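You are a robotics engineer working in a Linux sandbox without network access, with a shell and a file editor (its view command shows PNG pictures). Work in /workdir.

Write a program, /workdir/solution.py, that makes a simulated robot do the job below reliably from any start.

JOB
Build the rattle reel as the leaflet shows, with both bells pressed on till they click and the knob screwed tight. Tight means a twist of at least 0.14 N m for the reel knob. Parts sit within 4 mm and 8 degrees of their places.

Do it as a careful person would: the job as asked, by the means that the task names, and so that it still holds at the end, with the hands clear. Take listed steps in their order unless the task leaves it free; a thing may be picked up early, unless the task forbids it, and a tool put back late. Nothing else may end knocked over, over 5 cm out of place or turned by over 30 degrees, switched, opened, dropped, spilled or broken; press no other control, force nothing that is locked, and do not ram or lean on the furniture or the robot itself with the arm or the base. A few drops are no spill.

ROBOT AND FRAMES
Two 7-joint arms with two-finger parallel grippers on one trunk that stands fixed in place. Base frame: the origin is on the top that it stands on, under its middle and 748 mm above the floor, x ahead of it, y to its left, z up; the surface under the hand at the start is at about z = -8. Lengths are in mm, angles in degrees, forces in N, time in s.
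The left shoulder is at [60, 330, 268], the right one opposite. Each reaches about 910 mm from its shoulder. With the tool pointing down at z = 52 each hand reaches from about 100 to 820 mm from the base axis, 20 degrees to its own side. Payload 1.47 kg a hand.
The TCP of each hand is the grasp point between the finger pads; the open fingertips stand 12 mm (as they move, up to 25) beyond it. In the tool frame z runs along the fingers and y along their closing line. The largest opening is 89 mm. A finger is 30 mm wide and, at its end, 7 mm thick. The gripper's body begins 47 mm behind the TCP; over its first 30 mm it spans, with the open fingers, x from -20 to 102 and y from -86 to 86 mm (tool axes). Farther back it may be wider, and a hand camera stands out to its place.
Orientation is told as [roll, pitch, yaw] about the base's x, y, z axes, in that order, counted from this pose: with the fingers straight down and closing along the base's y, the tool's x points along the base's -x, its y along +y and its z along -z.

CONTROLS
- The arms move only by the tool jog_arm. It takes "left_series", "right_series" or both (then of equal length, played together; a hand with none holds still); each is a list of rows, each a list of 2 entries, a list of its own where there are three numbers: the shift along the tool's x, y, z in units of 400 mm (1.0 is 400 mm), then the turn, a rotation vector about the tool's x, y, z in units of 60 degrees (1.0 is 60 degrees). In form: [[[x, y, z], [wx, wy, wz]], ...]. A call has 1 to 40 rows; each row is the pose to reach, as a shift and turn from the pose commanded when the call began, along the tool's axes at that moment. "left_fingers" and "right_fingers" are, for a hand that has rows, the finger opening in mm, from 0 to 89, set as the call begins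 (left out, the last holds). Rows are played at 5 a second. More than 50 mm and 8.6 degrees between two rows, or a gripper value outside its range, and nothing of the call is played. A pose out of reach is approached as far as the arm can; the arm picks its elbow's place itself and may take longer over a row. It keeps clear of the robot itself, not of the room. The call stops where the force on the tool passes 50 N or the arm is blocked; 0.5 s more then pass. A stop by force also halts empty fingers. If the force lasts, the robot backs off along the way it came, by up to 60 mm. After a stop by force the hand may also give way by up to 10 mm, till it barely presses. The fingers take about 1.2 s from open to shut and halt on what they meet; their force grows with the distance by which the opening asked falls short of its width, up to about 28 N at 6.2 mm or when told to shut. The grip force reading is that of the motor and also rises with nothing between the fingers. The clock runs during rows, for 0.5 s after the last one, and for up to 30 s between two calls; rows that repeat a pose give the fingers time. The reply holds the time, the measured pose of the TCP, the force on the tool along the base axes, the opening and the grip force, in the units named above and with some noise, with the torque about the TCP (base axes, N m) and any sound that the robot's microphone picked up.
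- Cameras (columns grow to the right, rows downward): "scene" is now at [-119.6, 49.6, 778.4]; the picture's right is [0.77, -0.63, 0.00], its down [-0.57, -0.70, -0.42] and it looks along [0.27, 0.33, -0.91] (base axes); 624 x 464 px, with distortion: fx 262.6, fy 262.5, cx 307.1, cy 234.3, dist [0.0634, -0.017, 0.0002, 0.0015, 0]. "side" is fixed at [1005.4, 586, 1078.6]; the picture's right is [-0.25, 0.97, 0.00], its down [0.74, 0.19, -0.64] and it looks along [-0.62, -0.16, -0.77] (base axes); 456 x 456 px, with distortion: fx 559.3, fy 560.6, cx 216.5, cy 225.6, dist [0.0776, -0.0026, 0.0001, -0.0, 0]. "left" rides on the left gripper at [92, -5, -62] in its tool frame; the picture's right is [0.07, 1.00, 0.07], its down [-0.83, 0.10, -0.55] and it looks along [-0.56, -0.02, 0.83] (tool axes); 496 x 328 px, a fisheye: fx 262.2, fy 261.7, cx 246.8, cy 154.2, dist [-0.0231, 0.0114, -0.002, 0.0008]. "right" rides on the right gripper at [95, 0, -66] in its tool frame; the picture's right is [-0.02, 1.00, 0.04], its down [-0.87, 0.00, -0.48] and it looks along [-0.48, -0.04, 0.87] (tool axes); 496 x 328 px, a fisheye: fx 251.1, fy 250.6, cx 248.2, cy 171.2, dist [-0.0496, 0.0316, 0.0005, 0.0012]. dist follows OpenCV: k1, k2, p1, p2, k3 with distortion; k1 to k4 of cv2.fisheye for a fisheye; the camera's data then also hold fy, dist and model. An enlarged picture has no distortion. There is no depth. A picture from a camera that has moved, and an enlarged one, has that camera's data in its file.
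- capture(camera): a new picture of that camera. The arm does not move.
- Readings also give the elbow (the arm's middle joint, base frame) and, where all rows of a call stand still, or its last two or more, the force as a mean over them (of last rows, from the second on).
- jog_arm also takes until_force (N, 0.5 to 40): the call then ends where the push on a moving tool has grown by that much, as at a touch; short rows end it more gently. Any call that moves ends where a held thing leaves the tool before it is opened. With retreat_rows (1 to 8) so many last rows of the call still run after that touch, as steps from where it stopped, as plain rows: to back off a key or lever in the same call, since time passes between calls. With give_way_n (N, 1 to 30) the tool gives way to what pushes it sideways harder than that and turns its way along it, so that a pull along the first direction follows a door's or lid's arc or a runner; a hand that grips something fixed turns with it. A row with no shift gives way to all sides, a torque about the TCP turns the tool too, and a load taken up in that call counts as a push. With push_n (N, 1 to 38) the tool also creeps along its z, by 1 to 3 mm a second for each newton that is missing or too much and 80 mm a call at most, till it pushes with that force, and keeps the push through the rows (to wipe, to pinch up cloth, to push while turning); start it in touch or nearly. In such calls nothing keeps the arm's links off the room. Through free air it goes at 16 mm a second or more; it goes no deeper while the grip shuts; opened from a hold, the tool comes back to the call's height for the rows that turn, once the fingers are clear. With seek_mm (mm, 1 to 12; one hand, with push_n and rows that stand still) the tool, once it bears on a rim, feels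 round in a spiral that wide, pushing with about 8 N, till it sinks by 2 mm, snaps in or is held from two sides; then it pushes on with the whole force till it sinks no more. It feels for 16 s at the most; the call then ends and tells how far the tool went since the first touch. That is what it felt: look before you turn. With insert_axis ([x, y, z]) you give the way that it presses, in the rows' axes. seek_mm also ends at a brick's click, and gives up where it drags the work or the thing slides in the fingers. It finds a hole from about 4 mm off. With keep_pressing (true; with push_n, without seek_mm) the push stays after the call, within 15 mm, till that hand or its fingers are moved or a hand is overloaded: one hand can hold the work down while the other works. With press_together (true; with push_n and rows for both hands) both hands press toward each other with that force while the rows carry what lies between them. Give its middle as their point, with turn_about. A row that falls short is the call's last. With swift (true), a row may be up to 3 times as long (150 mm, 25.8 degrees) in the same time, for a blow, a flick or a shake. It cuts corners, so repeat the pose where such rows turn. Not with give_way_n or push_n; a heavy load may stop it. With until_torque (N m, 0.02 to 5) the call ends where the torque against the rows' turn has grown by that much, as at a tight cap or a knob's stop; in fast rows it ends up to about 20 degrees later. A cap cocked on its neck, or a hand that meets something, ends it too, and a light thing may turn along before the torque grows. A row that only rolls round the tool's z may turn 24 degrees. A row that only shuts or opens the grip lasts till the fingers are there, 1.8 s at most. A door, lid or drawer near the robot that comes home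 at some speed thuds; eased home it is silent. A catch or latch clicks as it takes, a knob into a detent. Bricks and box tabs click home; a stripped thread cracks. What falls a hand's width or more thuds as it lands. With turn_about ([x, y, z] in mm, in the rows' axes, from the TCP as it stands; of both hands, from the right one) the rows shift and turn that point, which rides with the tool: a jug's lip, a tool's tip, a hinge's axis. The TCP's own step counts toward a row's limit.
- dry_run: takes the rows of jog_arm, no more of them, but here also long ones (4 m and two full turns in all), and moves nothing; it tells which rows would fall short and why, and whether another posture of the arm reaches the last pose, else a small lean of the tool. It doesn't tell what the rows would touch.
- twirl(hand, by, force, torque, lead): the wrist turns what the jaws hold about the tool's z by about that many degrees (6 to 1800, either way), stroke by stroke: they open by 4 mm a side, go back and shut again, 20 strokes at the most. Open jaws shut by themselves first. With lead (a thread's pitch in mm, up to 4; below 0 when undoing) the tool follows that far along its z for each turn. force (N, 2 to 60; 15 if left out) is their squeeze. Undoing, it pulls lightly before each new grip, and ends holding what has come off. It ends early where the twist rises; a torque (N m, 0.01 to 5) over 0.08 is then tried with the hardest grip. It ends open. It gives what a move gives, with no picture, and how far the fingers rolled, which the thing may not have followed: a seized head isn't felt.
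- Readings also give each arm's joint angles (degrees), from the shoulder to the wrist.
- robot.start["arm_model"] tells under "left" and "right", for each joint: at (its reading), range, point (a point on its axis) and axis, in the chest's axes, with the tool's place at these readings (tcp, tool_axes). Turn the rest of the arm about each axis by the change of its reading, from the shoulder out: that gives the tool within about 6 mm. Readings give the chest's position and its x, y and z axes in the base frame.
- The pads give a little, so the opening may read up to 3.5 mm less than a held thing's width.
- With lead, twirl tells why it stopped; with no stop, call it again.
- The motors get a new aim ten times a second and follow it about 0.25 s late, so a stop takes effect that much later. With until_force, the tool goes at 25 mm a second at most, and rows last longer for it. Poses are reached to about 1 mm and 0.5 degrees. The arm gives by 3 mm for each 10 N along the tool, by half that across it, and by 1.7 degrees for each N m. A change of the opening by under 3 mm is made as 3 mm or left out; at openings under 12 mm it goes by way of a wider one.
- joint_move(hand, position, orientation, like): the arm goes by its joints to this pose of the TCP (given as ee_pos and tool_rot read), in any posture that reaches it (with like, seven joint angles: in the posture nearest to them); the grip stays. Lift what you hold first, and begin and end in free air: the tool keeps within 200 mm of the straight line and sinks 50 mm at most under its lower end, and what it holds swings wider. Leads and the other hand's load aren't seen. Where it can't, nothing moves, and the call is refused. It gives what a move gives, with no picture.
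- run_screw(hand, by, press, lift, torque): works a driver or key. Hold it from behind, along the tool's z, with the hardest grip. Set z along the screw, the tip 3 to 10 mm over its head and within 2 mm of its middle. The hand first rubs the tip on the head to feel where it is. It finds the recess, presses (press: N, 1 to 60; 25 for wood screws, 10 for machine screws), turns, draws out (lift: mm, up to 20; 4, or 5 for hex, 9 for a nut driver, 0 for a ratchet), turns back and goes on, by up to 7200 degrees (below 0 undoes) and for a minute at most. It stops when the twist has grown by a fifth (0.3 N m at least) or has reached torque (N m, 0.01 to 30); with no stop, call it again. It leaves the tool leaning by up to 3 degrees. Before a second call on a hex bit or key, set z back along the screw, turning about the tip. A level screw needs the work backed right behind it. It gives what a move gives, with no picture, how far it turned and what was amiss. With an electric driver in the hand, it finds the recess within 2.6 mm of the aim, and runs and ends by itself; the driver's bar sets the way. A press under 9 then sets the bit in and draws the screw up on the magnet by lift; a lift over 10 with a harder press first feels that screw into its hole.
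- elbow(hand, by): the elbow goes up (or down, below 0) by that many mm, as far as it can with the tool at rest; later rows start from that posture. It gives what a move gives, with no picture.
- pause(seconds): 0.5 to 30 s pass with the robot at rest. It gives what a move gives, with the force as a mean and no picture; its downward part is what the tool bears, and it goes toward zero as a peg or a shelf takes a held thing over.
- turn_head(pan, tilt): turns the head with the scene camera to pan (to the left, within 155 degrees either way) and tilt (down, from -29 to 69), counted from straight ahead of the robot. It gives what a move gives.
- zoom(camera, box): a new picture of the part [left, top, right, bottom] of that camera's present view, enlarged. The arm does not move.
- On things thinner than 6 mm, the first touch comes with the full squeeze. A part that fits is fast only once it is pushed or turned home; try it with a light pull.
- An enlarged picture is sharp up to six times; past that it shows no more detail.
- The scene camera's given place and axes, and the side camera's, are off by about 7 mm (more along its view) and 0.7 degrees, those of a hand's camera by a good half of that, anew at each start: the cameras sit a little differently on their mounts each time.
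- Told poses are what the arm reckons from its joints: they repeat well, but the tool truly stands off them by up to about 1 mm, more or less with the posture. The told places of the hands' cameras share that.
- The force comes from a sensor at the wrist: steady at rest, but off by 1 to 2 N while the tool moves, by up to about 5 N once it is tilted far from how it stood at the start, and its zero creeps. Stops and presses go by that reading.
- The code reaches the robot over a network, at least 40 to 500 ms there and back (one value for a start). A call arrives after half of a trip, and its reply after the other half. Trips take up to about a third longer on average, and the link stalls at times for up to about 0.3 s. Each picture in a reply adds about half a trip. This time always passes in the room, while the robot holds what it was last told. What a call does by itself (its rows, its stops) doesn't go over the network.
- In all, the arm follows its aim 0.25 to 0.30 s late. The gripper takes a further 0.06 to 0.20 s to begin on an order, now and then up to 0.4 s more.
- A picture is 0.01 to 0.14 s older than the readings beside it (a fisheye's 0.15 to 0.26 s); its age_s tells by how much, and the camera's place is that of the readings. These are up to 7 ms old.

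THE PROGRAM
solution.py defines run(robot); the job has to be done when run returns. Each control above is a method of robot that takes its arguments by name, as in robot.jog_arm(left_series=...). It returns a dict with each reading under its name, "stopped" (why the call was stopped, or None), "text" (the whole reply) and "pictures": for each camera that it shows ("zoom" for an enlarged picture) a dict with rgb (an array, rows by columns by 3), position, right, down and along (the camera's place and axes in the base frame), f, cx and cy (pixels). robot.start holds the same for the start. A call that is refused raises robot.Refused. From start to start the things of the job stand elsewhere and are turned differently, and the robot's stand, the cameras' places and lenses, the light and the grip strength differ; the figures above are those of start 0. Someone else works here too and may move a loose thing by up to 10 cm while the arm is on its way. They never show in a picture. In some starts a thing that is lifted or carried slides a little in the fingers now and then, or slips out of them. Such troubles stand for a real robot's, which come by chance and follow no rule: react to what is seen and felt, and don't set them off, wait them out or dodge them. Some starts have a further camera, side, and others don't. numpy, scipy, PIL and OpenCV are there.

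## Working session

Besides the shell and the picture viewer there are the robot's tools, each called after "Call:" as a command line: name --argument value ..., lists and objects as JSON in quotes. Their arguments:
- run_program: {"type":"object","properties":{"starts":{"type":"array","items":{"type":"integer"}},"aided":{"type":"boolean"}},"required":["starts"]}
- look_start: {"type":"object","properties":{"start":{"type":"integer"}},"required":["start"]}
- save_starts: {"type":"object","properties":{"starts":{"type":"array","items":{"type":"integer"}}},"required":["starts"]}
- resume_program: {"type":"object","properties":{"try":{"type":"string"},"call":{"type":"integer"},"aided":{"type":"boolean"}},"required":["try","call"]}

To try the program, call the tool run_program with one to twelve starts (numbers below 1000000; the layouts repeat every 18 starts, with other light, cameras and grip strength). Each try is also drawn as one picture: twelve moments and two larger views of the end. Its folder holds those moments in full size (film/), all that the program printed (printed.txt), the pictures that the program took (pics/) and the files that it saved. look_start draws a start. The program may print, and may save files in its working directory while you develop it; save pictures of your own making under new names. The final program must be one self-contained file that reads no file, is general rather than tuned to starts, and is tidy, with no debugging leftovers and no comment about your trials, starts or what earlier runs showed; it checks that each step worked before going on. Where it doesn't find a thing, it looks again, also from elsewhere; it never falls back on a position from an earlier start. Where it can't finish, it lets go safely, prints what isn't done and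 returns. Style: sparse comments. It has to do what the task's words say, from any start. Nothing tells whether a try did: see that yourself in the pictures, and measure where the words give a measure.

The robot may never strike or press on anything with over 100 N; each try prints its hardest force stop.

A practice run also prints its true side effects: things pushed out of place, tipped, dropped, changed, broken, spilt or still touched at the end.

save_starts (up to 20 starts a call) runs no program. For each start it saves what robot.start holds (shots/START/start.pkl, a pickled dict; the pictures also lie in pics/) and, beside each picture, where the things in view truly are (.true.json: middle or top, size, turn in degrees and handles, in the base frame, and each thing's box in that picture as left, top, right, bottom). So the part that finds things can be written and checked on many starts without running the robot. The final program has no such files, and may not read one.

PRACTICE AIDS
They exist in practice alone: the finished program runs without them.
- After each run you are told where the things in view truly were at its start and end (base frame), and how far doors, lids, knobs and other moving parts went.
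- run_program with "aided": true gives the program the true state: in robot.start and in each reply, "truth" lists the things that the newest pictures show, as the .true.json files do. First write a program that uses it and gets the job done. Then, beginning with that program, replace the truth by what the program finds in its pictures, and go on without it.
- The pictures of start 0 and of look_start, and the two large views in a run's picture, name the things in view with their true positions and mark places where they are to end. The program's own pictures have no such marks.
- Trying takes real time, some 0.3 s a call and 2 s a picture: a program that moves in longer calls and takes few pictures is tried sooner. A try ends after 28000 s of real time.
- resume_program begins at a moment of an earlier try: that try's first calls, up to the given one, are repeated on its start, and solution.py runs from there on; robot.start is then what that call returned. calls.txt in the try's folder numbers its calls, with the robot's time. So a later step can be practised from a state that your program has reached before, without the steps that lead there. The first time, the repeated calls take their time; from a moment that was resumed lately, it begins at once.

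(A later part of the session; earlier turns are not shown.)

```bash
cd /workdir && cat src/10_geom.py src/20_shapes.py
```

```text
"""Builds the rattle reel: spacer, pegged disc, two bells, four rungs, cover disc, knob."""
import contextlib
import itertools

import cv2
import numpy as np
from scipy.optimize import least_squares
from scipy.sparse.csgraph import dijkstra
from scipy.spatial import Delaunay, cKDTree
from scipy.spatial.transform import Rotation

# ---------------------------------------------------------------- geometry

X, Y, Z = np.eye(3)
DOWN = np.diag([-1.0, 1.0, -1.0])


def norm(v):
    return np.linalg.norm(v, axis=-1)


def unit(v):
    return v / (norm(v)[..., None] + 1e-12)


def turn(rotvec):
    return Rotation.from_rotvec(np.array(rotvec, float), degrees=True).as_matrix()


def rotvec(R):
    return Rotation.from_matrix(R).as_rotvec(degrees=True)


def heading(v):
    return np.degrees(np.arctan2(v[1], v[0]))


def compass(degrees):
    a = np.radians(degrees)
    return np.stack([np.cos(a), np.sin(a), 0 * a], -1)


def wrap(degrees, period=360):
    return (degrees + period / 2) % period - period / 2


def angle(a, b):
    return np.degrees(np.arctan2(norm(np.cross(a, b)), a @ b))


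def swing(a, b):
    """The least turn that takes direction a to direction b."""
    return turn(unit(np.cross(a, b)) * angle(a, b))


def grid(reach, step):
    span = np.arange(-reach, reach + 0.1, step)
    return np.stack(np.meshgrid(span, span, [0]), -1).reshape(-1, 3)


def box_distance(P, centre, half):
    d = abs(P - centre) - half
    return norm(np.maximum(d, 0)) + np.minimum(d.max(-1), 0)


def line_distance(P, a, b):
    along = np.clip((P - a) @ (b - a) / ((b - a) @ (b - a) + 1e-9), 0, 1)
    return norm(P - a - along[..., None] * (b - a))


class Pose:
    def __init__(self, p=(0, 0, 0), R=None):
        self.p = np.array(p, float)
        self.R = np.eye(3) if R is None else np.array(R, float)

    def __matmul__(self, other):
        return Pose(self(other.p), self.R @ other.R)

    def __call__(self, points):
        return np.asarray(points, float) @ self.R.T + self.p

    def __add__(self, shift):
        return Pose(self.p + shift, self.R)

    @property
    def inv(self):
        return Pose(-self.R.T @ self.p, self.R.T)

    @property
    def axis(self):
        return self.R[:, 2]

    @property
    def yaw(self):
        return heading(self.R[:, 0])

    @property
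    def tilt(self):
        return angle(self.axis, Z)

    def turned(self, R, about):
        return Pose(about + R @ (self.p - about), R @ self.R)


def leaning(yaw, lean):
    """Tool axes with the camera toward `yaw` and raised by `lean`; the fingers close level."""
    return turn(Z * (yaw + 180)) @ turn(Y * lean) @ DOWN


def finger_tip(opening):
    """How far the fingertips stand beyond the TCP; the fingers swing on 55 mm links."""
    return np.sqrt(55 ** 2 - (opening / 2 - 9) ** 2) - 30


# ---------------------------------------------------------------- the kit, at full size

class Shape:
    """Turned bodies (x, y, outline as radius and height), flat circles (x, y, z, radius, facing) and a board."""

    def __init__(self, name, bodies, circles=(), board=None, period=None):
        self.name, self.circles, self.board, self.period = name, list(circles), board, period
        self.bodies = [(x, y, np.array(outline, float)) for x, y, outline in bodies]
        self.height = max(o[:, 1].max() for _, _, o in self.bodies)
        self.radius = np.hypot(*board[:2]) if board else self.bodies[0][2][:, 0].max()
        self.middle = Z * (board[2] if board else self.height / 2)

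    def inside(self, P, skin=0.25):
        hit = np.zeros(P.shape[:-1], bool)
        for x, y, o in self.bodies:
            z = o[:, 1] + 1e-4 * np.arange(len(o))
            r = np.minimum(np.interp(P[..., 2] + skin, z, o[:, 0], 0, 0), np.interp(P[..., 2] - skin, z, o[:, 0], 0, 0))
            hit |= np.hypot(P[..., 0] - x, P[..., 1] - y) < r - skin
        if self.board:
            a, b, h = self.board
            hit |= (abs(P - h / 2 * Z) < np.array([a, b, h / 2]) - skin).all(-1)
        return hit

    def distance(self, P):
        gap = box_distance(P, (0, 0, self.board[2] / 2), np.multiply(self.board, (1, 1, 0.5))) if self.board else np.inf
        for x, y, o in self.bodies:
            flat = np.stack([np.hypot(P[..., 0] - x, P[..., 1] - y), P[..., 2]], -1)
            for (r0, z0), (r1, z1) in zip(o, o[1:]):
                gap = np.minimum(gap, box_distance(flat, (0, (z0 + z1) / 2), (max(r0, r1), (z1 - z0) / 2)))
        return gap

    def hull(self, spare=0.0):
        """Points round the board, or else round the main body."""
        if self.board:
            return np.array(list(itertools.product((-1, 1), (-1, 1), (0, 1)))) * np.add(self.board, (spare, spare, 0))
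        ring = compass(np.arange(0, 360, 30))
        return np.vstack([(r + spare) * ring + (z + spare * (2 * z / self.height - 1)) * Z for r, z in self.bodies[0][2]])

    def rests(self, tilt, spot, size):
        """Its poses, every way round, when it lies at this tilt with its middle over the spot."""
        yaws = np.arange(0, 360, 15) if tilt % 180 else np.arange(0, self.period or 1, 400 / self.radius)
        tipped = Pose(R=turn(Y * tilt))
        tipped += -size * (tipped(self.middle) * [1, 1, 0] + Z * tipped(self.hull())[:, 2].min())
        return [Pose(spot, turn(Z * yaw)) @ tipped for yaw in yaws]

    def hides(self, P, eye):
        steps = np.r_[0.8, 1.6, np.arange(2.5, max(2.2 * self.radius, 1.2 * self.height, 110), 2.5)]
        return self.inside(P[:, None] + unit(eye - P)[:, None] * steps[:, None]).any(1)

    def edges(self, eye, density=1.0):
        """Points and tangents of the edges and outlines that show from the eye."""
        points, tangents = [], []

        def ring(centre, r):
            out = compass(np.linspace(0, 360, 4 * max(2, round(3 * density * r ** 0.6)), endpoint=False))
            return centre + r * out, out

        def line(a, b):
            n = int(np.ceil(1.6 * density * norm(b - a) ** 0.65))
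            points.append(a + (b - a) * ((np.arange(n) + 0.5) / n)[:, None])
            tangents.append(np.tile(unit(b - a), (n, 1)))

        for x, y, o in self.bodies:
            foot = np.array([x, y, 0.0])
            e = eye - foot
            step = np.diff(np.vstack([[0, o[0, 1]], o, [0, o[-1, 1]]]), axis=0)
            normals = unit(step[:, ::-1] * [1, -1])
            for i, (r, z) in enumerate(o):
                P, out = ring(foot + z * Z, r)
                below, above = (((eye - P) * (n[0] * out + n[1] * Z)).sum(1) > 0 for n in normals[i:i + 2])
                keep = below | above if normals[i] @ normals[i + 1] < 0.66 else below ^ above
                points.append(P[keep])
                tangents.append(np.cross(Z, out[keep]))
                nr, nz = normals[i + 1]
                if nr > 0.01 and abs(c := (r - nz * (e[2] - z) / nr) / (norm(e[:2]) + 1e-9)) < 1:
                    for side in (-1, 1):
                        out = compass(heading(e) + side * np.degrees(np.arccos(c)))
                        line(foot + r * out + z * Z, foot + o[i + 1, 0] * out + o[i + 1, 1] * Z)
        for x, y, z, r, facing in self.circles:
            if (eye[2] - z) * facing > 0:
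                P, out = ring(np.array([x, y, z]), r)
                points.append(P)
                tangents.append(np.cross(Z, out))
        if self.board:
            corners = np.array([[1, 1, 1], [-1, 1, 1], [-1, -1, 1], [1, -1, 1]]) * np.array(self.board, float)
            for a, b in zip(corners, np.roll(corners, 1, 0)):
                line(a, b)
        P, T = np.vstack(points), np.vstack(tangents)
        shown = ~self.hides(P, eye)
        return P[shown], T[shown]


def joined(pieces, size):
    """One shape from upright (shape, pose) pieces."""
    bodies, circles = [], []
    for shape, pose in pieces:
        pose = Pose(pose.p / size, turn(Z * pose.yaw))
        bodies += [(*pose([x, y, 0])[:2], outline + [0, pose.p[2]]) for x, y, outline in shape.bodies]
        circles += [(*pose(c[:3]), *c[3:]) for c in shape.circles]
    return Shape('reel', bodies, circles)


def around(radius, degrees):
    return [tuple(radius * compass(a)[:2]) for a in degrees]


PEGS, STUDS = around(40, (0, 90, 180, 270)), around(33.3, (45, 225))
DISC = [(53, 0), (54, 1), (54, 9), (53.2, 9.6), (13, 10)]
SCREWS = [(x, y, 18, 4.25, 1) for x in (-70, 70) for y in (-45, 45)]

PLATE = Shape('wall plate', [(0, 0, [(4, 18), (4, 124.3), (3, 126.2)])], SCREWS + [(0, 0, 18, 20, 1)],
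              board=(84.6, 59.6, 16.6), period=180)
SPACER = Shape('spacer', [(0, 0, [(13, 0), (13, 14)])], [(0, 0, 14, 4.6, 1), (0, 0, 0, 4.6, -1)])
PEGGED = Shape('pegged disc', [(0, 0, DISC + [(13, 30)])]
               + [(x, y, [(4, 10), (4, 17.2), (2, 20)]) for x, y in PEGS]
               + [(x, y, [(3, 10), (3, 14.2), (1.8, 15.9)]) for x, y in STUDS],
               [(0, 0, 30, 4.6, 1), (0, 0, 0, 4.6, -1)], period=180)
BELL = Shape('bell', [(0, 0, [(8, 0), (8, 7.8), (9.9, 9.7), (10.5, 10.9), (10.5, 20), (9.6, 21.8), (4.1, 26.6)])],
             [(0, 0, 0, 3.5, -1)])
RUNG = Shape('rung', [(0, 0, [(9.5, 0), (9.5, 50), (4.6, 50), (4.6, 57.1), (2.1, 60.6)])], [(0, 0, 0, 4.6, -1)])
COVER = Shape('cover disc', [(0, 0, DISC + [(13, 26)])],
              [(0, 0, 26, 4.6, 1), (0, 0, 0, 4.6, -1)] + [(x, y, z, 5.2, s) for x, y in PEGS for z, s in ((10, 1), (0, -1))],
              period=90)
KNOB = Shape('knob', [(0, 0, [(9.5, 0), (9.5, 9), (15.9, 9), (15.9, 19.6)])])

KIT = {PLATE: 1, SPACER: 1, PEGGED: 1, BELL: 2, RUNG: 4, COVER: 1, KNOB: 1}
SEAT = {SPACER: 18, PEGGED: 32, BELL: 42, RUNG: 42, COVER: 92, KNOB: 119}
DECK = {PLATE: 18, PEGGED: 10, RUNG: 60, COVER: 10}
WIDTH = {PLATE: 8, SPACER: 26, PEGGED: 26, BELL: 21, RUNG: 19, COVER: 26, KNOB: 32}
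WAIST = {SPACER: 7, PEGGED: 22, BELL: 13.5, RUNG: 22, COVER: 20, KNOB: 14}
```

```bash
cd /workdir && cat src/30_vision.py src/40_finding.py src/45_room.py src/50_arm.py
```

```text
# ---------------------------------------------------------------- fitting shapes to pictures

OPPONENT = np.array([[0.33, 0.33, 0.33], [1.0, -1.0, 0.0], [0.4, 0.4, -0.8]], np.float32)


def sample(image, uv):
    flat = np.clip(uv.reshape(-1, 2), -9, 9999).astype(np.float32)
    padded = np.vstack([flat, np.zeros((1024 - len(flat) % 1024, 2), np.float32)]).reshape(-1, 1024, 2)
    out = cv2.remap(image, padded, None, cv2.INTER_LINEAR)
    return out.reshape((-1,) + image.shape[2:])[:len(flat)].reshape(uv.shape[:-1] + image.shape[2:])


def blur(image, sigma):
    return cv2.GaussianBlur(image, (0, 0), sigma)


class View:
    """A pinhole picture; `open` marks the pixels that the robot doesn't cover."""

    def __init__(self, picture, camera, tool=None):
        self.rgb = np.asarray(picture['rgb'], np.float32)
        self.camera, self.tool = camera, tool
        self.f, self.centre = picture['f'], np.array([picture['cx'], picture['cy']])
        self.colour = blur(self.rgb @ OPPONENT.T, 0.8)
        self.open = np.zeros(self.rgb.shape[:2], np.float32)
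        self.open[3:-3, 3:-3] = 1
        self.grains = {}

    def project(self, P):
        q = self.camera.inv(P)
        return q[..., :2] / np.maximum(q[..., 2:], 1) * self.f + self.centre

    def pixels_per_mm(self, point):
        return self.f / max(self.camera.inv(point)[2], 1)

    def paint(self, mask, corners, value):
        if self.camera.inv(corners)[:, 2].min() > 10:
            cv2.fillConvexPoly(mask, cv2.convexHull(np.int32(self.project(corners).round())), value)

    def cover(self, corners):
        self.paint(self.open, corners, 0)

    def shows(self, points):
        return (sample(self.open, self.project(points)) > 0.99).mean()

    def patches(self, image, shape, pose, size):
        """The image's pixels within the shape's outline, and those round it."""
        marks = np.zeros(self.open.shape, np.uint8)
        for spare, mark in ((14, 2), (5, 0), (-2, 1)):
            self.paint(marks, pose(shape.hull(spare) * size), mark)
        x, y, w, h = cv2.boundingRect(marks)
        window = np.s_[y:y + h, x:x + w]
        return [image[window][(marks[window] == mark) & (self.open[window] > 0)] for mark in (1, 2)]

    def grain(self, sigma):
        """Edge strength (0 to 1) times the cosine and sine of twice the edge's direction."""
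        if sigma not in self.grains:
            colour = blur(self.colour, sigma / 2)
            gx, gy = (cv2.Sobel(colour, -1, *d) * sigma / 8 / np.sqrt(colour[..., :1] + 15) for d in ((1, 0), (0, 1)))
            xx, yy, xy = (gx * gx).sum(2), (gy * gy).sum(2), (gx * gy).sum(2)
            self.grains[sigma] = blur(np.dstack([xx - yy, 2 * xy]) * (self.open / (xx + yy + 0.3 ** 2))[..., None], sigma / 2)
        return self.grains[sigma]

    def search(self, shape, poses, size, reach, others=(), step=1.5):
        """Slides the shape in each pose up to `reach` mm over the table; (score, pose) pairs, the best first."""
        shifts = grid(reach, step)
        grain = self.grain(max(1, round(step * self.pixels_per_mm(poses[0].p) * 0.8)))
        found = []
        for pose in poses:
            P, _, n = self.outline(shape, pose, size, 0.5, others)
            wanted = np.c_[n[:, 0] ** 2 - n[:, 1] ** 2, 2 * n[:, 0] * n[:, 1]]
            score = np.einsum('spk,pk->s', sample(grain, self.project(pose(P * size) + shifts[:, None])), wanted)
            found.append((score.max() / (len(P) + 5), pose + shifts[score.argmax()]))
        return sorted(found, key=lambda f: -f[0])

    def best_quarter(self, shape, pose, size, others=()):
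        """Of the pose and its quarter turns, the one that accounts for the most edges."""
        poses = [pose @ Pose(R=turn(Z * yaw)) for yaw in range(0, shape.period or 360, 90)]
        evidence = [(Fit(shape, self, at, size, [0] * 6, 1, others=others).support - 0.2).sum() for at in poses]
        evidence[0] += 4
        return poses[np.argmax(evidence)]

    def outline(self, shape, pose, size, density=1.0, others=()):
        """Edge points in the shape's frame, their pixels and their normals in the picture."""
        P, T = shape.edges(pose.inv(self.camera.p) / size, density)
        for other, at in others:
            shown = ~other.hides(at.inv(pose(P * size)) / size, at.inv(self.camera.p) / size)
            P, T = P[shown], T[shown]
        uv = self.project(pose(P * size))
        along = unit(self.project(pose((P + 0.1 * T) * size)) - uv)
        return P, uv, along[:, ::-1] * [1, -1]

    def match(self, shape, pose, size, reach, others=()):
        """For each edge point the likeliest edge of the picture within `reach` pixels, and its weight."""
        P, uv, n = self.outline(shape, pose, size, others=others)
        keep = sample(self.open, uv) > 0.99
        P, uv, n = P[keep], uv[keep], n[keep]
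        offsets = np.arange(-np.ceil(reach) - 2, np.ceil(reach) + 2.1, 0.5)
        across = uv[:, None] + n[:, None] * offsets[:, None]
        side = (n[:, ::-1] * [1, -1])[:, None]
        strips = [sample(self.colour, across + k * side) for k in (-1.5, 0, 1.5)]
        mean = sum(strips) / 3
        slope = norm(mean[:, 2:] - mean[:, :-2])
        skew = norm(strips[2] - strips[0])[:, 2:-2] / 3
        left, mid, right = slope[:, :-2], slope[:, 1:-1], slope[:, 2:]
        peak = (mid >= left) & (mid > right) & (skew < 0.55 * mid) & (sample(self.open, across[:, 2:-2]) > 0.99)
        contrast = mid / np.sqrt(mean[:, 2:-2, 0] + 15)
        strength = peak * contrast ** 2 / (contrast ** 2 + 0.3 ** 2)
        where = offsets[2:-2] + 0.25 * (right - left) / np.maximum(2 * mid - left - right, 1e-6) * peak
        best = np.arange(len(P)), (strength * np.exp(-1.2 * (where / reach) ** 2)).argmax(1)
        return P, uv + n * where[best][:, None], n, strength[best]


class Fit:
    """Moves a shape onto its edges. `slack` is how far it may shift (mm) and turn (degrees) along `axes`."""

    def __init__(self, shape, view, pose, size, slack, reach=2.0, axes=np.eye(3), others=(), growth=0.0):
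        slack = np.r_[slack, growth]
        middle = pose(shape.middle * size)

        def moved(x):
            x = x * slack
            return pose.turned(turn(axes @ x[3:6]), middle) + axes @ x[:3], size + x[6]

        def misses(x):
            at, grown = moved(x)
            return ((view.project(at(P * grown)) - uv) * normals).sum(1)

        x = np.zeros(7)
        scale = view.pixels_per_mm(middle)
        last = max(2.0, 0.5 * scale)
        for span in np.geomspace(max(1.25 * last, reach * scale), last, 5):
            P, uv, normals, strength = view.match(shape, *moved(x), span, others)
            r = misses(x)
            J = np.stack([(misses(x + 1e-3 * e) - r) / 1e-3 for e in np.eye(7)], 1)
            for _ in range(4):
                w = strength / (1 + (r / (0.35 * span)) ** 2) ** 2 / (0.6 * span) ** 2
                step = -np.linalg.solve(J.T @ (J * w[:, None]) + np.eye(7), J.T @ (w * r) + x)
                x, r = x + step, r + J @ step
        self.shape, self.points, (self.pose, self.size) = shape, P, moved(x)
        self.support = strength * np.exp(-(r / (0.75 * last)) ** 2)
        self.score = self.support.sum() / (len(r) + 10)


# ---------------------------------------------------------------- finding things on the table

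MAP_CORNER, MAP_SIZE = np.array([-100, 900]), (900, 1800)
FLAT = [3, 3, 0, 0, 0, 8]


def round_kernel(radius):
    return cv2.getStructuringElement(cv2.MORPH_ELLIPSE, (2 * radius + 1,) * 2)


def peaks(image, apart, least, most):
    rows, columns = np.nonzero((image > least) & (image == cv2.dilate(image, np.ones((apart, apart)))))
    return np.c_[columns, rows][np.argsort(-image[rows, columns])[:most]]


def looks_like(shape, view, pose, size):
    """Whether the colours within the shape's outline, and those round it, suit it."""
    paint, ground = view.patches(view.rgb, shape, pose, size)
    if min(len(paint), len(ground)) < 20:
        return False
    (r, g, b), (wood, *_) = np.median(paint, 0) + 8, np.median(ground, 0) + 8
    if shape in (SPACER, KNOB):
        return r < 0.65 * wood and 0.85 * g < r < 1.7 * g and b > 0.5 * r
    if shape is RUNG:
        return r < 0.7 * wood and g > 0.8 * r and g * g > 1.15 * r * b
    if shape is BELL:
        return r > g > 1.8 * b and np.ptp(np.percentile(np.log(paint[:, 1] + 20), [8, 92])) > 0.3
    if shape is PEGGED:
        return r > 1.35 * g
    return shape is PLATE or 0.9 * g < r < 1.65 * g and g > 1.25 * b


def paleness(rgb):
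    rgb = cv2.medianBlur(np.uint8(rgb), 5) + np.float32(10)
    return rgb[..., 2] / rgb[..., :2].max(2)


def leaflet_points(across, up):
    """Points of a leaflet's face, given from the middle of its foot; it leans back by 30 degrees."""
    across, up = (a.ravel() for a in np.meshgrid(across, up))
    return np.c_[across, 0.5 * up, 0.866 * up]


def find_leaflets(view, table):
    """The poses of the standing leaflets: printed, colourless faces with table in front of them."""
    pale, blue = paleness(view.rgb), cv2.medianBlur(view.rgb[..., 2], 5) + 10
    wood = view.project(grid(150, 20) + 300 * X)
    paper = np.minimum((pale - np.median(sample(pale, wood)) - 0.1) / 0.1, (pale - 0.55) / 0.1)
    paper = np.minimum(paper, (blue / np.percentile(blue, 88) - 0.5) / 0.1).clip(-1, 1) * view.open
    face = leaflet_points(np.linspace(-195, 195, 9), np.linspace(12, 280, 6))
    rim = np.vstack([leaflet_points(np.linspace(-195, 195, 12), [-16]), leaflet_points([-228, 228], np.linspace(12, 280, 6))])
    points = np.vstack([face, rim])
    weights = np.r_[np.where(face[:, 2] < 20, 2.0, 1.0), [-1.5] * len(rim)]
    weights /= abs(weights).sum()
    shifts = np.mgrid[0:1000:25, -1000:1001:25, 0:1].reshape(3, -1).T + table * Z
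    leaflets = []
    for _ in range(2):
        best = (0, Pose())
        coarse = (5, [leaflets[0].yaw] if leaflets else range(-200, 21, 8), shifts)
        for sigma, yaws, moves in [coarse] + [(1 + k, np.arange(-5, 6) * k, grid(30 * k, 5 * k)) for k in (1.2, 0.4)]:
            soft, begin, tries = blur(paper, sigma), best[1], []
            for yaw in yaws:
                pose = begin @ Pose(R=turn(Z * yaw))
                score = sample(soft, view.project(pose(points) + moves[:, None])) @ weights
                tries.append((score.max(), pose + moves[score.argmax()]))
            best = max(tries, key=lambda t: t[0])
        if best[0] > 0.2:
            leaflets.append(best[1])
            view.paint(paper, best[1](leaflet_points([-260, 260], [-40, 350])), -1)
    return leaflets


class Overhead(View):
    """Pictures from one place, redrawn as if taken straight down, at a pixel to each mm of the table."""

    def __init__(self, views, table):
        eye = views[0].camera.p
        self.table, camera = table, Pose(eye, np.diag([1, -1, -1]))
        lens = dict(f=eye[2] - table, cx=eye[0] - MAP_CORNER[0], cy=MAP_CORNER[1] - eye[1])
        rays = camera.R @ np.array([[1, 0, -lens['cx']], [0, 1, -lens['cy']], [0, 0, lens['f']]])
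        rgb, shown = np.zeros(MAP_SIZE[::-1] + (3,), np.float32), np.zeros(MAP_SIZE[::-1], np.float32)
        columns, rows = np.meshgrid(*map(np.arange, MAP_SIZE), sparse=True)
        for v in views:
            H = np.array([[v.f, 0, v.centre[0]], [0, v.f, v.centre[1]], [0, 0, 1]]) @ v.camera.R.T @ rays
            frame = blur(np.pad(np.ones_like(v.open[8:-8, 8:-8]), 8), 3)
            part, share, free = (cv2.warpPerspective(a, H, MAP_SIZE, flags=cv2.INTER_LINEAR | cv2.WARP_INVERSE_MAP)
                                 for a in (v.rgb, frame, v.open))
            share *= H[2, 0] * columns + H[2, 1] * rows + H[2, 2] > 0
            rgb += share[..., None] * (part - rgb)
            shown += share * (free - shown)
        super().__init__(dict(lens, rgb=rgb), camera)
        self.open *= shown > 0.8
        tone = np.log(cv2.medianBlur(np.uint8(rgb), 5) + np.float32(25))
        self.busy = cv2.morphologyEx(tone, cv2.MORPH_GRADIENT, round_kernel(2)).max(2)

    def spot(self, uv, height=0.0):
        """The place on the table under what shows at this pixel from this height."""
        ray = self.camera.R @ np.r_[uv - self.centre, self.f]
        return self.camera.p + ray * (1 - height / self.f) - height * Z

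    def rings(self, radius, height, most):
        radius *= self.f / (self.f - height)
        x, y = np.meshgrid(*[np.arange(-int(radius) - 6, int(radius) + 7)] * 2)
        band = np.exp(-((np.hypot(x, y) - radius) / (1 + 0.03 * radius)) ** 2 + 2j * np.arctan2(y, x))
        band /= abs(band).sum()
        score = sum(cv2.filter2D(self.grain(2)[..., i], -1, k) for i, k in enumerate((band.real, band.imag)))
        return peaks(score, 41, 0.25, most)

    def specks(self):
        """Small dark or glinting things with calm table round them."""
        tone = np.log(cv2.pyrDown(self.rgb[..., :2]) + 25)
        free = cv2.pyrDown(self.open)
        dark = cv2.morphologyEx(tone, cv2.MORPH_BLACKHAT, round_kernel(12)).max(2) * free
        ring = np.float32(round_kernel(22) - np.pad(round_kernel(15), 7))
        unrest, seen = (cv2.filter2D(a, -1, ring) for a in (cv2.pyrDown(np.float32(self.busy > 0.15)) * free, free))
        score = blur(dark, 3) * (free > 0.99) * (blur(cv2.pyrDown(self.busy), 5) > 0.1)
        return [2 * uv for uv in peaks(score, 17, 0.18, 300) if unrest[uv[1], uv[0]] < 0.3 * seen[uv[1], uv[0]]]

    def merit(self, fit):
        """A bell mirrors the table, so less of its outline shows; it is told by its glints on a calm ground."""
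        doubt = 0.1 * (1 - self.shows(fit.pose(fit.shape.hull() * fit.size)))
        if fit.shape is not BELL:
            return fit.score - doubt - 0.11 * (fit.pose.tilt > 45)
        within, around = (np.r_[busy, 0.1] for busy in self.patches(self.busy, BELL, fit.pose, fit.size))
        return 0.42 + 0.3 * fit.score - doubt + 0.12 * np.log((np.median(within) + 0.01) / (np.percentile(around, 88) + 0.01))

    def identify(self, kinds, uv, size, growth):
        """The best fit among these (shape, tilt) for the thing at this pixel, if there is any."""
        fits = []
        for shape, tilt in kinds:
            spot = self.spot(uv, 10 if tilt or shape in (PEGGED, COVER) else shape.middle[2])
            sizes = size + growth * np.array([-1, 0, 1]) if growth and shape.period else [size]
            tries = [(*self.search(shape, shape.rests(tilt, spot, s), s, 4.5 if shape.period else 4 + shape.height / 4)[0], s)
                     for s in sizes]
            score, pose, grown = max(tries, key=lambda t: t[0])
            if score > 0.2 and looks_like(shape, self, pose, grown):
                fits.append(Fit(shape, self, pose, grown, FLAT, growth=growth / 2))
        return max(fits, key=self.merit, default=None)

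    def parts(self, kinds, size, growth):
        """All things of these kinds. Each is covered once it is found."""
        found = []
        for shapes, clues in (([PLATE], lambda: self.rings(20 * size, 17, 6)), ([PEGGED, COVER], lambda: self.rings(53.5 * size, 10, 6)),
                              ([SPACER, KNOB, RUNG, BELL], self.specks)):
            wanted = [kind for kind in kinds if kind[0] in shapes]
            for uv in clues() if wanted else ():
                if self.open[uv[1], uv[0]] and (fit := self.identify(wanted, uv, size, growth)) and self.merit(fit) > 0.52:
                    found.append(Part(fit.shape, fit.pose, min(self.merit(fit), 0.9)))
                    self.cover(fit.pose(np.vstack([fit.shape.hull(4), Z * (fit.shape.height + 8)]) * fit.size))
        return found

    def clutter(self):
        """Sharp edges of things that haven't the colour of wood."""
        pale = paleness(self.rgb)
        calm = (self.busy < 0.1) & (self.open > 0)
        wood = np.percentile(pale[calm], 35) if calm.any() else 0.4
        return (self.busy > 0.4) & (pale > max(wood + 0.15, 0.55))


# ---------------------------------------------------------------- what stands about

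class Part:
    def __init__(self, shape, pose, merit=1.0):
        self.shape, self.pose, self.merit = shape, pose, merit
        self.fitted, self.fast = False, shape not in (BELL, COVER, KNOB)


class Room:
    def __init__(self, pan):
        self.table, self.size, self.pan = -5.0, 0.98, pan
        self.parts, self.leaflets, self.feet, self.clutter = [], [], [], None

    def width(self, shape, hold):
        return (WIDTH[shape] if abs(hold.R[2, 1]) < 0.7 else shape.height) * self.size

    def spot(self, point):
        return np.r_[point[:2], self.table]

    def floors(self, point, spare=0):
        """The heights of the table and of what stands on it under the point."""
        heights = [self.table]
        for part in self.parts:
            x, y, _ = abs(part.pose.inv(point)) / self.size
            beyond = max(x - PLATE.board[0], y - PLATE.board[1]) if part.shape is PLATE else np.hypot(x, y) - PEGGED.radius
            if part.fitted and part.shape in DECK and beyond < spare:
                heights.append(part.pose.p[2] + DECK[part.shape] * self.size)
        return [z for i, z in enumerate(heights) if all(abs(z - other) > 3 for other in heights[:i])]

    def foot(self, part):
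        return part.pose(part.shape.hull() * self.size)[:, 2].min()

    def middle(self, part):
        return part.pose(part.shape.middle * self.size)

    def mast_distance(self, P):
        P = P @ turn(Z * self.pan)
        foot = box_distance(np.stack([norm(P[..., :2]), P[..., 2]], -1), (0, 0), (56, 75))
        bracket = box_distance(P, (-19, 0, 90), (93, 27, 18))
        return np.minimum(np.minimum(foot, bracket), line_distance(P, 100 * Z, 760 * Z - 130 * X) - 28)

    def distances(self, P, skip=()):
        """From the points to each thing on the table in turn."""
        yield self.mast_distance(P)
        yield np.min([box_distance(P, foot, (76, 70, 16)) for foot in self.feet], 0)
        for leaflet in self.leaflets:
            Q = leaflet.inv(P)
            yield np.maximum(box_distance(Q, (0, 102, 0), (222, 104, 280)), Q @ [0, -0.87, 0.5] - 6)
        for part in self.parts:
            if part not in skip:
                gap = norm(P - part.pose.p) - np.hypot(part.shape.radius, part.shape.height)
                near = gap < 60
                gap[near] = part.shape.distance(part.pose.inv(P[near]) / self.size) * self.size
                yield gap
        if self.clutter:
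            gap = P[..., 2] - self.table - CLUTTER_HEIGHT
            near = gap < 60
            gap[near] = np.maximum(gap[near], self.clutter.query(P[near][:, :2])[0] - 3)
            yield gap


CLUTTER_HEIGHT = 70


# ---------------------------------------------------------------- the arms

# Balls that fill the upright right arm (the left is its mirror image): link, place from the shoulder, radius.
ARM_BALLS = np.array(
    [(0, 0, 0, -235, 50), (0, 0, 0, -180, 50), (0, 0, 0, -120, 50), (1, 0, 0, -60, 52), (1, 0, -5, 0, 56),
     (2, 0, 90, 0, 54), (2, 0, 92, 60, 50), (2, 0, 80, 112, 52), (2, 0, 20, 115, 54), (2, 0, 0, 170, 48),
     (3, 18, 0, 235, 50), (3, 52, 5, 293, 54), (4, 52, -70, 293, 48), (4, 20, -72, 335, 46),
     (4, -20, -50, 370, 48), (4, -25, 0, 385, 48), (4, -25, 0, 435, 45), (5, -25, 0, 485, 44), (5, -25, 10, 535, 46),
     (5, -25, 50, 585, 40), (5, -25, 55, 635, 42), (6, -25, -5, 635, 48), (6, -65, 0, 640, 44),
     (6, -101, 0, 630, 46), (6, -101, 0, 680, 44), (7, -101, 0, 720, 46)], float)


def gripper_balls(opening):
    """Balls (x, y, z, radius) that fill the gripper and its camera, in the tool's frame."""
    tip, y = finger_tip(opening), opening / 2
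    knuckle = np.array([0, 55 + 0.28 * opening, -40 - 0.28 * opening, 9])
    half = [(x, y + 3.5, tip - d, 3.5) for x in np.linspace(-12.5, 12.5, 5) for d in (3.5, 10, 18, 27, 36)]
    half += [(x, y + 9, tip - d, 4.5) for x in (-5, 5) for d in (14, 23, 32)]
    half += [(x, *(a * np.array([y + 11, tip - 46]) + (1 - a) * np.array([26, -50])), 9) for x in (-8, 8) for a in (1, 0.5)]
    half += [a * knuckle + (1 - a) * np.array([0, y + 16, tip - 50, 9]) for a in (0.33, 0.66, 1)]
    half += [(x, side, -55, 8) for x in (-17, 0, 17) for side in (5, 15, 30, 45)]
    half += [(0, 27, -75, 28), (0, 22, -105, 32), (0, 12, -135, 38), (0, 0, -75, 28)]
    half += [(x, 11, z, 8) for x in (-51, -38) for z in (-88, -102, -116)]
    half += [(90, 4, -83, 17), (68, 0, -101, 9), (50, 0, -113, 9)]
    half = np.array(half, float)
    return np.vstack([half, half * [1, -1, 1, 1]])


class Kinematics:
    def __init__(self, model, chest):
        self.axes, self.points = unit(np.array(model['axis']) @ chest.R.T), chest(model['point'])
        self.low, self.high = np.array(model['range']).T
        R, t = (a[0] for a in self.links(-np.array([model['at']])))
        self.tool = Pose(t[7], R[7]) @ chest @ Pose(model['tcp'], turn(rotvec(np.array(model['tool_axes']).T)))
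        self.axes = np.einsum('jab,jb->ja', R[:7], self.axes)
        self.points = np.einsum('jab,jb->ja', R[:7], self.points) + t[:7]
        self.shoulder = self.points[0]

    def links(self, q):
        """For each row of joint angles, how each link has moved from the upright arm."""
        R, t = np.tile(np.eye(3), (len(q), 8, 1, 1)), np.zeros((len(q), 8, 3))
        for j, (axis, point) in enumerate(zip(self.axes, self.points)):
            K, a = np.cross(np.eye(3), axis), np.radians(q[:, j])[:, None, None]
            R[:, j + 1] = R[:, j] @ (np.eye(3) + np.sin(a) * K + (1 - np.cos(a)) * (K @ K))
            t[:, j + 1] = t[:, j] + (R[:, j] - R[:, j + 1]) @ point
        return R, t

    def pose(self, q):
        R, t = self.links(np.array([q], float))
        return Pose(t[0, 7], R[0, 7]) @ self.tool

    def balls(self, q, tool_balls):
        R, t = self.links(q)
        link = np.r_[ARM_BALLS[:, 0], [7] * len(tool_balls)].astype(int)
        upright = np.vstack([ARM_BALLS[:, 1:4] * [1, self.axes[0, 2], 1] + self.shoulder, self.tool(tool_balls[:, :3])])
        return np.einsum('nkab,kb->nka', R[:, link], upright) + t[:, link], np.r_[ARM_BALLS[:, 4], tool_balls[:, 3]]

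    def facing(self, bearing, lean=-15, bend=125):
        """The plain elbow-up posture toward a bearing, tool down."""
        return np.array([bearing * self.axes[0, 2], lean, 0, bend, 0, 180 - lean - bend, 0])

    def margin(self, q):
        return np.minimum(q - self.low, self.high - q)

    def solve(self, poses, seeds):
        """Joint angles near each seed for its pose, and whether they reach it."""
        p, aim = np.array([a.p for a in poses]), np.array([a.R for a in poses])
        q = np.array(seeds, float)
        low, high = self.low + 4, self.high - 4
        for step in range(28):
            R, t = self.links(q)
            tcp = R[:, 7] @ self.tool.p + t[:, 7]
            have = R[:, 7] @ self.tool.R
            M = have.transpose(0, 2, 1) @ aim
            roll = np.degrees(np.arctan2(M[:, 1, 0] - M[:, 0, 1], M[:, 0, 0] + M[:, 1, 1]))
            error = np.hstack([(p - tcp) / 300, np.cross(have[:, :, 2], aim[:, :, 2])])
            if step == 27 or abs(error).max() < 3e-4:
                break
            axes = np.einsum('njab,jb->nja', R[:, :6], self.axes[:6])
            points = np.einsum('njab,jb->nja', R[:, :6], self.points[:6]) + t[:, :6]
            z = have[:, None, :, 2]
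            J = np.concatenate([np.cross(axes, tcp[:, None] - points) / 300, axes - (axes * z).sum(2, keepdims=True) * z], 2)
            for _ in range(2):
                dq = np.degrees(np.linalg.solve(J @ J.transpose(0, 2, 1) + 2e-3 * np.eye(6), J @ error[..., None]))[..., 0]
                J = J * ~((q[:, :6] <= low[:6]) & (dq < 0) | (q[:, :6] >= high[:6]) & (dq > 0))[..., None]
            q[:, :6] = np.clip(q[:, :6] + dq / np.maximum(1, abs(dq).max(1, keepdims=True) / 25), low[:6], high[:6])
        q[:, 6] = wrap(q[:, 6] + roll * (self.axes[6] @ self.tool.axis))
        return q, (norm(error) < 4e-3) & (M[:, 2, 2] > 0) & (self.margin(q)[:, 6] > 4)
```

```bash
cd /workdir && cat src/60_hand.py
```

```text
# ---------------------------------------------------------------- moving a hand

# Departures from the plain posture: the elbow swung aside.
ELBOWS = np.array([[0, 0, 0, 0, 0, 0, 0], [40, 0, -45, 0, 0, 0, 0], [-40, 0, 45, 0, 0, 0, 0]])
PARKED = np.array([-140.0, 12, 55, 55, -8, 130, 0])
PACE = np.array([1, 1, 1, 1, 1.5, 1.5, 3])


class Trouble(Exception):
    """A step didn't work out."""


class NoWay(Trouble):
    """The arm can't get there."""


class Slipped(Trouble):
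    """The fingers don't hold the part."""


def camera_pose(picture):
    return Pose(picture['position'], turn(rotvec(np.array([picture[k] for k in ('right', 'down', 'along')]).T)))


class Rig:
    """The robot and its newest readings."""

    def __init__(self, robot):
        self.robot, self.state, self.clicks = robot, dict(robot.start), 0
        self.room = Room(self.state['head pan, tilt'][0])
        self.hands = left, right = Hand(self, 'left'), Hand(self, 'right')
        left.other, right.other = right, left
        self.room.feet = [hand.arm.shoulder * [1, 1, 0] for hand in self.hands]

    def call(self, name, **arguments):
        try:
            reply = getattr(self.robot, name)(**arguments)
        except self.robot.Refused as refusal:
            raise Trouble(f'{name} was refused: {refusal}') from refusal
        self.state.update(reply)
        self.clicks += any(sound in str(reply.get('heard')) for sound in ('snap', 'click'))
        return reply

    def send(self, options):
        """Takes the handier arm to the best of its options (costs and postures); returns the hand and which it was."""
        offers = [(cost + hand.effort(q), q, hand) for hand in self.hands for cost, q in [options(hand)]]
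        for cost, q, hand in sorted(offers, key=lambda offer: offer[0].min()):
            if (which := hand.visit(cost, q)) is not None:
                return hand, which
        raise NoWay('neither hand gets there')

    def mask(self, view, spare):
        """Covers the arms and the mast in a picture."""
        pole = np.linspace(100 * Z, 480 * Z - 75 * X, 20)
        mast = np.vstack([[0, 0, 25, 56], np.linspace([-95, 0, 90, 32], [58, 0, 90, 32], 8), np.c_[pole, [24] * 20]])
        balls = [(mast[:, :3] @ turn(Z * self.room.pan).T, mast[:, 3])]
        for hand in self.hands:
            (P,), r = hand.arm.balls(hand.joints[None], hand.balls(hand.opening))
            far = norm(P - view.camera.p) > (200 if norm(hand.pose.p - view.camera.p) < 150 else 0)
            balls.append((P[far], r[far]))
            view.cover(hand.arm.shoulder * [1, 1, 0] + (110 + spare) * compass(np.arange(45, 360, 90)))
        for P, r in balls:
            for p, radius in zip(P, r):
                ray = p - view.camera.p
                view.cover(p + (1.05 * radius + spare * (0.4 + norm(ray) / 2000)) * compass(np.arange(0, 360, 30)) @ swing(Z, ray).T)


class Hand:
    def __init__(self, rig, side):
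        self.rig, self.room, self.side, self.other = rig, rig.room, side, None
        chest = Pose(rig.state['chest position'], np.array(rig.state['chest axes']).T)
        self.arm = Kinematics(rig.state['arm_model'][side], chest)
        self.lens = rig.state['pictures'][side]
        self.camera = self.pose.inv @ camera_pose(self.lens)
        self.mount, self.calibrated = Pose(), False
        self.aim, self.shut = self.pose, False
        self.load, self.grip, self.shown = None, None, None
        self.shunned = []
        self.tare()

    def read(self, name):
        return np.array(self.rig.state[f'{self.side}_{name}'], float)

    @property
    def pose(self):
        return Pose(self.read('ee_pos'), Rotation.from_euler('xyz', self.read('tool_rot'), degrees=True).as_matrix() @ DOWN)

    @property
    def joints(self):
        return self.read('joint angles')

    @property
    def opening(self):
        return float(self.read('opening'))

    @property
    def parked(self):
        return abs(self.joints - PARKED)[:6].max() < 15

    @property
    def force(self):
        return self.read('wrist_force') - self.idle[0]

    @property
    def push(self):
        return self.force[2]

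    @property
    def twist(self):
        return (self.read('torque') - self.idle[1])[2]

    def tare(self):
        self.idle, self.lag = (self.read('wrist_force'), self.read('torque')), self.aim.p - self.pose.p

    def jog(self, poses, fingers=None, **options):
        """Plays the poses; tells whether it got to the last."""
        rows = [self.aim.inv @ pose for pose in poses]
        options[f'{self.side}_series'] = [[(row.p / 400).tolist(), (rotvec(row.R) / 60).tolist()] for row in rows]
        if fingers is not None:
            options[f'{self.side}_fingers'], self.shut = float(fingers), fingers == 0
        reply = self.rig.call('jog_arm', **options)
        miss = poses[-1].inv @ self.pose
        arrived = not reply['stopped'] and max(norm(miss.p), norm(rotvec(miss.R))) < 3 + norm(self.read('wrist_force'))
        self.aim = poses[-1] if arrived and 'push_n' not in options else self.pose
        self.check_load()
        return arrived

    def check_load(self):
        if self.load and abs(self.opening + 0.8 - self.room.width(self.load.shape, self.grip.inv)) > 3:
            part, self.load = self.load, None
            part.pose, part.merit = Pose(self.room.spot(self.pose.p)), 0.6
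            raise Slipped(f'the {part.shape.name} is not in the fingers')

    def line(self, goal, step=20, **options):
        """Goes straight to the goal, easing in and out; tells whether it got there."""
        shift, spin = goal.p - self.aim.p, rotvec(goal.R @ self.aim.R.T)
        rows = int(min(39, 1 + np.pi / 2 * max(norm(shift) / step, norm(spin) / 8)))
        shares = (1 - np.cos(np.pi * np.r_[1:rows + 1, rows] / rows)) / 2
        return self.jog([Pose(self.aim.p + a * shift, turn(a * spin) @ self.aim.R) for a in shares], **options)

    def shift(self, by, step=20, **options):
        return self.line(self.aim + by, step, **options)

    def settle(self, goal, within=0.35):
        for _ in range(4):
            miss = goal.p - self.pose.p
            if norm(miss * [1, 1, 0.6]) < within:
                break
            if norm(miss) > 6:
                raise Trouble('the arm fell short')
            self.shift(0.85 * miss)

    def bear(self, force, spot):
        """The shift that brings the tool nearer to pushing down with this force, right over the spot."""
        return 0.8 * (spot - self.pose.p) * [1, 1, 0] - Z * np.clip((force - self.push) / 3, -3, 2)

    def relax(self):
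        """Stops pushing, and stays where it is."""
        self.line(Pose(self.pose.p + self.lag, self.aim.R), 3)

    def lower(self, goal, within=0.5):
        """Goes straight down on the goal; tells whether the way was free."""
        self.line(goal + Z * (self.aim.p[2] - goal.p[2]))
        if not self.line(goal + 2 * Z, 7, until_force=5):
            return False
        self.settle(goal, within)
        self.tare()
        return True

    def roll_room(self, way):
        """How far the wrist can roll clockwise (1) or back (-1)."""
        steps, sign = np.arange(0, 360, 10), way * np.sign(self.arm.axes[6] @ self.arm.tool.axis)
        q = self.joints + np.outer(sign * steps, np.eye(7)[6])
        cost = self.crowding(q, gripper_balls(self.opening), [p for p in self.room.parts if p.fitted], passing=True)
        return steps[max(0, np.argmin(np.isfinite(cost) & (sign * q[:, 6] < self.arm.high[6] - 15)) - 1)]

    def fingers(self, opening):
        self.jog([self.aim], opening)

    def balls(self, opening):
        balls = gripper_balls(opening)
        if self.load:
            hull = self.grip(self.load.shape.hull() * self.room.size)
            balls = np.vstack([balls, np.c_[hull, np.full(len(hull), 2.0)]])
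        return balls

    def crowding(self, q, tool_balls, skip=(), passing=False):
        """How near each posture comes to things: 0 is clear of all, inf is touching. In passing it may start too near."""
        P, r = self.arm.balls(q, tool_balls)
        base, wrist = slice(0, 10), np.r_[19:len(ARM_BALLS), len(ARM_BALLS) + np.flatnonzero(tool_balls[:, 3] > 8)]
        own = (norm(P[:, wrist, None] - P[:, None, base]) - r[wrist, None] - r[base]).min((1, 2))
        P, r = P[:, 5:], r[5:]
        other, other_r = self.other.arm.balls(PARKED[None], np.zeros((0, 4)))
        gap, nearest = cKDTree(other[0]).query(P)
        least, ample = np.where(r > 39, 8, r / 8), np.maximum(8 + r, 35 * passing)
        near = [(1 - (d - r - least) / ample).max(1)
                for d in itertools.chain([gap - other_r[nearest] - 10], self.room.distances(P, (*skip, self.load)))]
        above = (P[..., 2] - r - least * (r > 5)).min(1) - self.room.table
        near = np.maximum(np.array(near + [1 - (own - 10) / 40, 1 - 2 * above]), 0)
        return np.where((near > np.maximum(1, passing * near[:, :1] + 0.01)).any(0), np.inf, (near ** 2).sum(0))

    def strain(self, q):
        stops = np.maximum(0, 1 - self.arm.margin(q) / [25, 15, 25, 15, 25, 15, 35]) ** 2
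        straight = np.maximum(0, 1 - abs(q[:, [3, 5]] - [22, 0]) / [20, 25]) ** 2
        return 4 * stops.sum(1) + 4 * straight.sum(1) + 0.3 * ((q[:, [2, 4]] / 60) ** 2).sum(1)

    def appraise(self, tracks, opening, skip=()):
        """For each track (a few tool poses in a row) its cost, and the best posture to begin it in."""
        seeds = np.array([self.arm.facing(heading(t[0](-200 * Z) - self.arm.shoulder)) for t in tracks])
        q, first = (seeds[:, None] + ELBOWS).reshape(-1, 7), None
        cost = np.zeros(len(q))
        for stage in zip(*tracks):
            live = np.flatnonzero(cost < np.inf)
            if len(live):
                new, reached = self.arm.solve([stage[i // len(ELBOWS)] for i in live], q[live])
                reached &= first is None or abs(new - q[live]).max(1) < 60
                q[live], cost[live[~reached]] = new, np.inf
                live = live[reached]
            if len(live):
                here = self.strain(q[live]) + 3 * self.crowding(q[live], gripper_balls(opening), skip)
                cost[live] += here / len(tracks[0]) ** 0.5
            first = q.copy() if first is None else first
        best = np.arange(len(tracks)) * len(ELBOWS) + cost.reshape(len(tracks), -1).argmin(1)
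        return cost[best], first[best]

    def effort(self, q, start=None):
        """The small cost of getting to these postures."""
        way = (abs(q - (self.joints if start is None else start)) / PACE).max(-1)
        spite = sum(4 * ((abs(q - bad) / PACE).max(-1) < 15) for bad in self.shunned)
        return way / 150 + spite + (start is None) * (0.5 * self.parked + (not self.calibrated))

    def leg_cost(self, a, b):
        span = (abs(b - a) / PACE).max()
        return 1 + span / 50 + 2 * self.crowding(np.linspace(a, b, int(span / 2) + 3), self.balls(self.opening), passing=True)[1:-1].sum()

    def travel(self, goal):
        """Goes by the joints to a posture, through higher ones where things are in the way."""
        ends = np.array([self.joints, goal])
        if goal is PARKED:
            ends[1, 6] = ends[0, 6]
        else:
            self.other.park()
        if abs(ends[0] - ends[1]).max() < 0.3:
            return
        raised, reached = self.arm.solve([self.arm.pose(q) + h * Z for h in (60, 130, 250) for q in ends], np.tile(ends, (3, 1)))
        plain = np.linspace(*ends, 4) * [1, 0, 0, 0, 0, 0, 1] + self.arm.facing(0, -25, 115)
        stops = np.vstack([ends, raised[reached], plain])
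        cost = 1 + (abs(stops[:, None] - stops) / PACE).max(2) / 50
        known, here, balks = set(), 0, 0
        while here != 1:
            total, before = dijkstra(cost, indices=1, return_predecessors=True)
            if total[here] == np.inf or balks > 3:
                self.shunned.append(goal)
                raise NoWay('no free way for the arm')
            route = [here]
            while route[-1] != 1:
                route.append(before[route[-1]])
            new = {tuple(sorted(leg)) for leg in zip(route, route[1:])} - known
            known |= new
            for i, j in new:
                cost[i, j] = cost[j, i] = self.leg_cost(stops[i], stops[j])
            if not new:
                try:
                    self.joint_move(self.joints, stops[route[1]])
                    here = route[1]
                except Trouble:
                    cost[here, route[1]] = cost[route[1], here] = np.inf
                    balks += 1
                self.check_load()

    def joint_move(self, start, q):
        tcp = self.arm.balls(np.linspace(start, q, 20), np.zeros((1, 4)))[0][:, -1]
        if line_distance(tcp, tcp[0], tcp[-1]).max() > 130 or tcp[:, 2].min() < tcp[[0, -1], 2].min() - 30:
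            self.joint_move(start, (start + q) / 2)
            return self.joint_move((start + q) / 2, q)
        pose = self.arm.pose(q)
        self.rig.call('joint_move', hand=self.side, position=pose.p.tolist(), like=q.tolist(),
                      orientation=Rotation.from_matrix(pose.R @ DOWN).as_euler('xyz', degrees=True).tolist())
        self.aim = self.pose
        if norm(self.pose.p - pose.p) > 8:
            raise Trouble('the arm was stopped on its way')

    def visit(self, cost, q):
        """Goes to the cheapest of the postures that it finds a way to; returns which, if any."""
        for i in np.argsort(cost)[:min(4, np.isfinite(cost).sum())]:
            with contextlib.suppress(NoWay):
                self.travel(q[i])
                return i

    def park(self):
        if not self.parked:
            self.travel(PARKED)

    def look(self, point, radius):
        """An enlarged picture of what lies within `radius` of the point, with the fingers masked."""
        tool, lens = self.pose, self.lens
        ray = (tool @ self.mount @ self.camera).inv(point)
        extent = np.array(lens['rgb'].shape[1::-1])
        half = np.clip(lens['f'] * np.arctan(radius / norm(ray)), 25, extent[1] / 2)
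        centre = [lens['cx'], lens['cy']] + lens['f'] * np.radians(angle(ray, Z)) * unit(ray[:2])
        centre = np.clip(centre, half, extent - half)
        box = [int(a) for a in (*(centre - half), *(centre + half))]
        picture = self.rig.call('zoom', camera=self.side, box=box)['pictures']['zoom']
        view = View(picture, tool @ self.mount @ tool.inv @ camera_pose(picture), tool)
        y, tip, spare = self.opening / 2, finger_tip(self.opening), 1 if self.calibrated else 6
        for side in (-1, 1):
            view.cover(tool([(x, side * (y + out), z) for x in (-16 - spare, 16 + spare) for out, z in
                             ((-spare, tip + spare), (8 + spare, tip + spare), (14 + spare, tip - 10), (30, tip - 60), (-spare, tip - 60))]))
        view.cover(tool(list(itertools.product((-30, 30), (-58, 58), (-45, -58)))))
        return view
```

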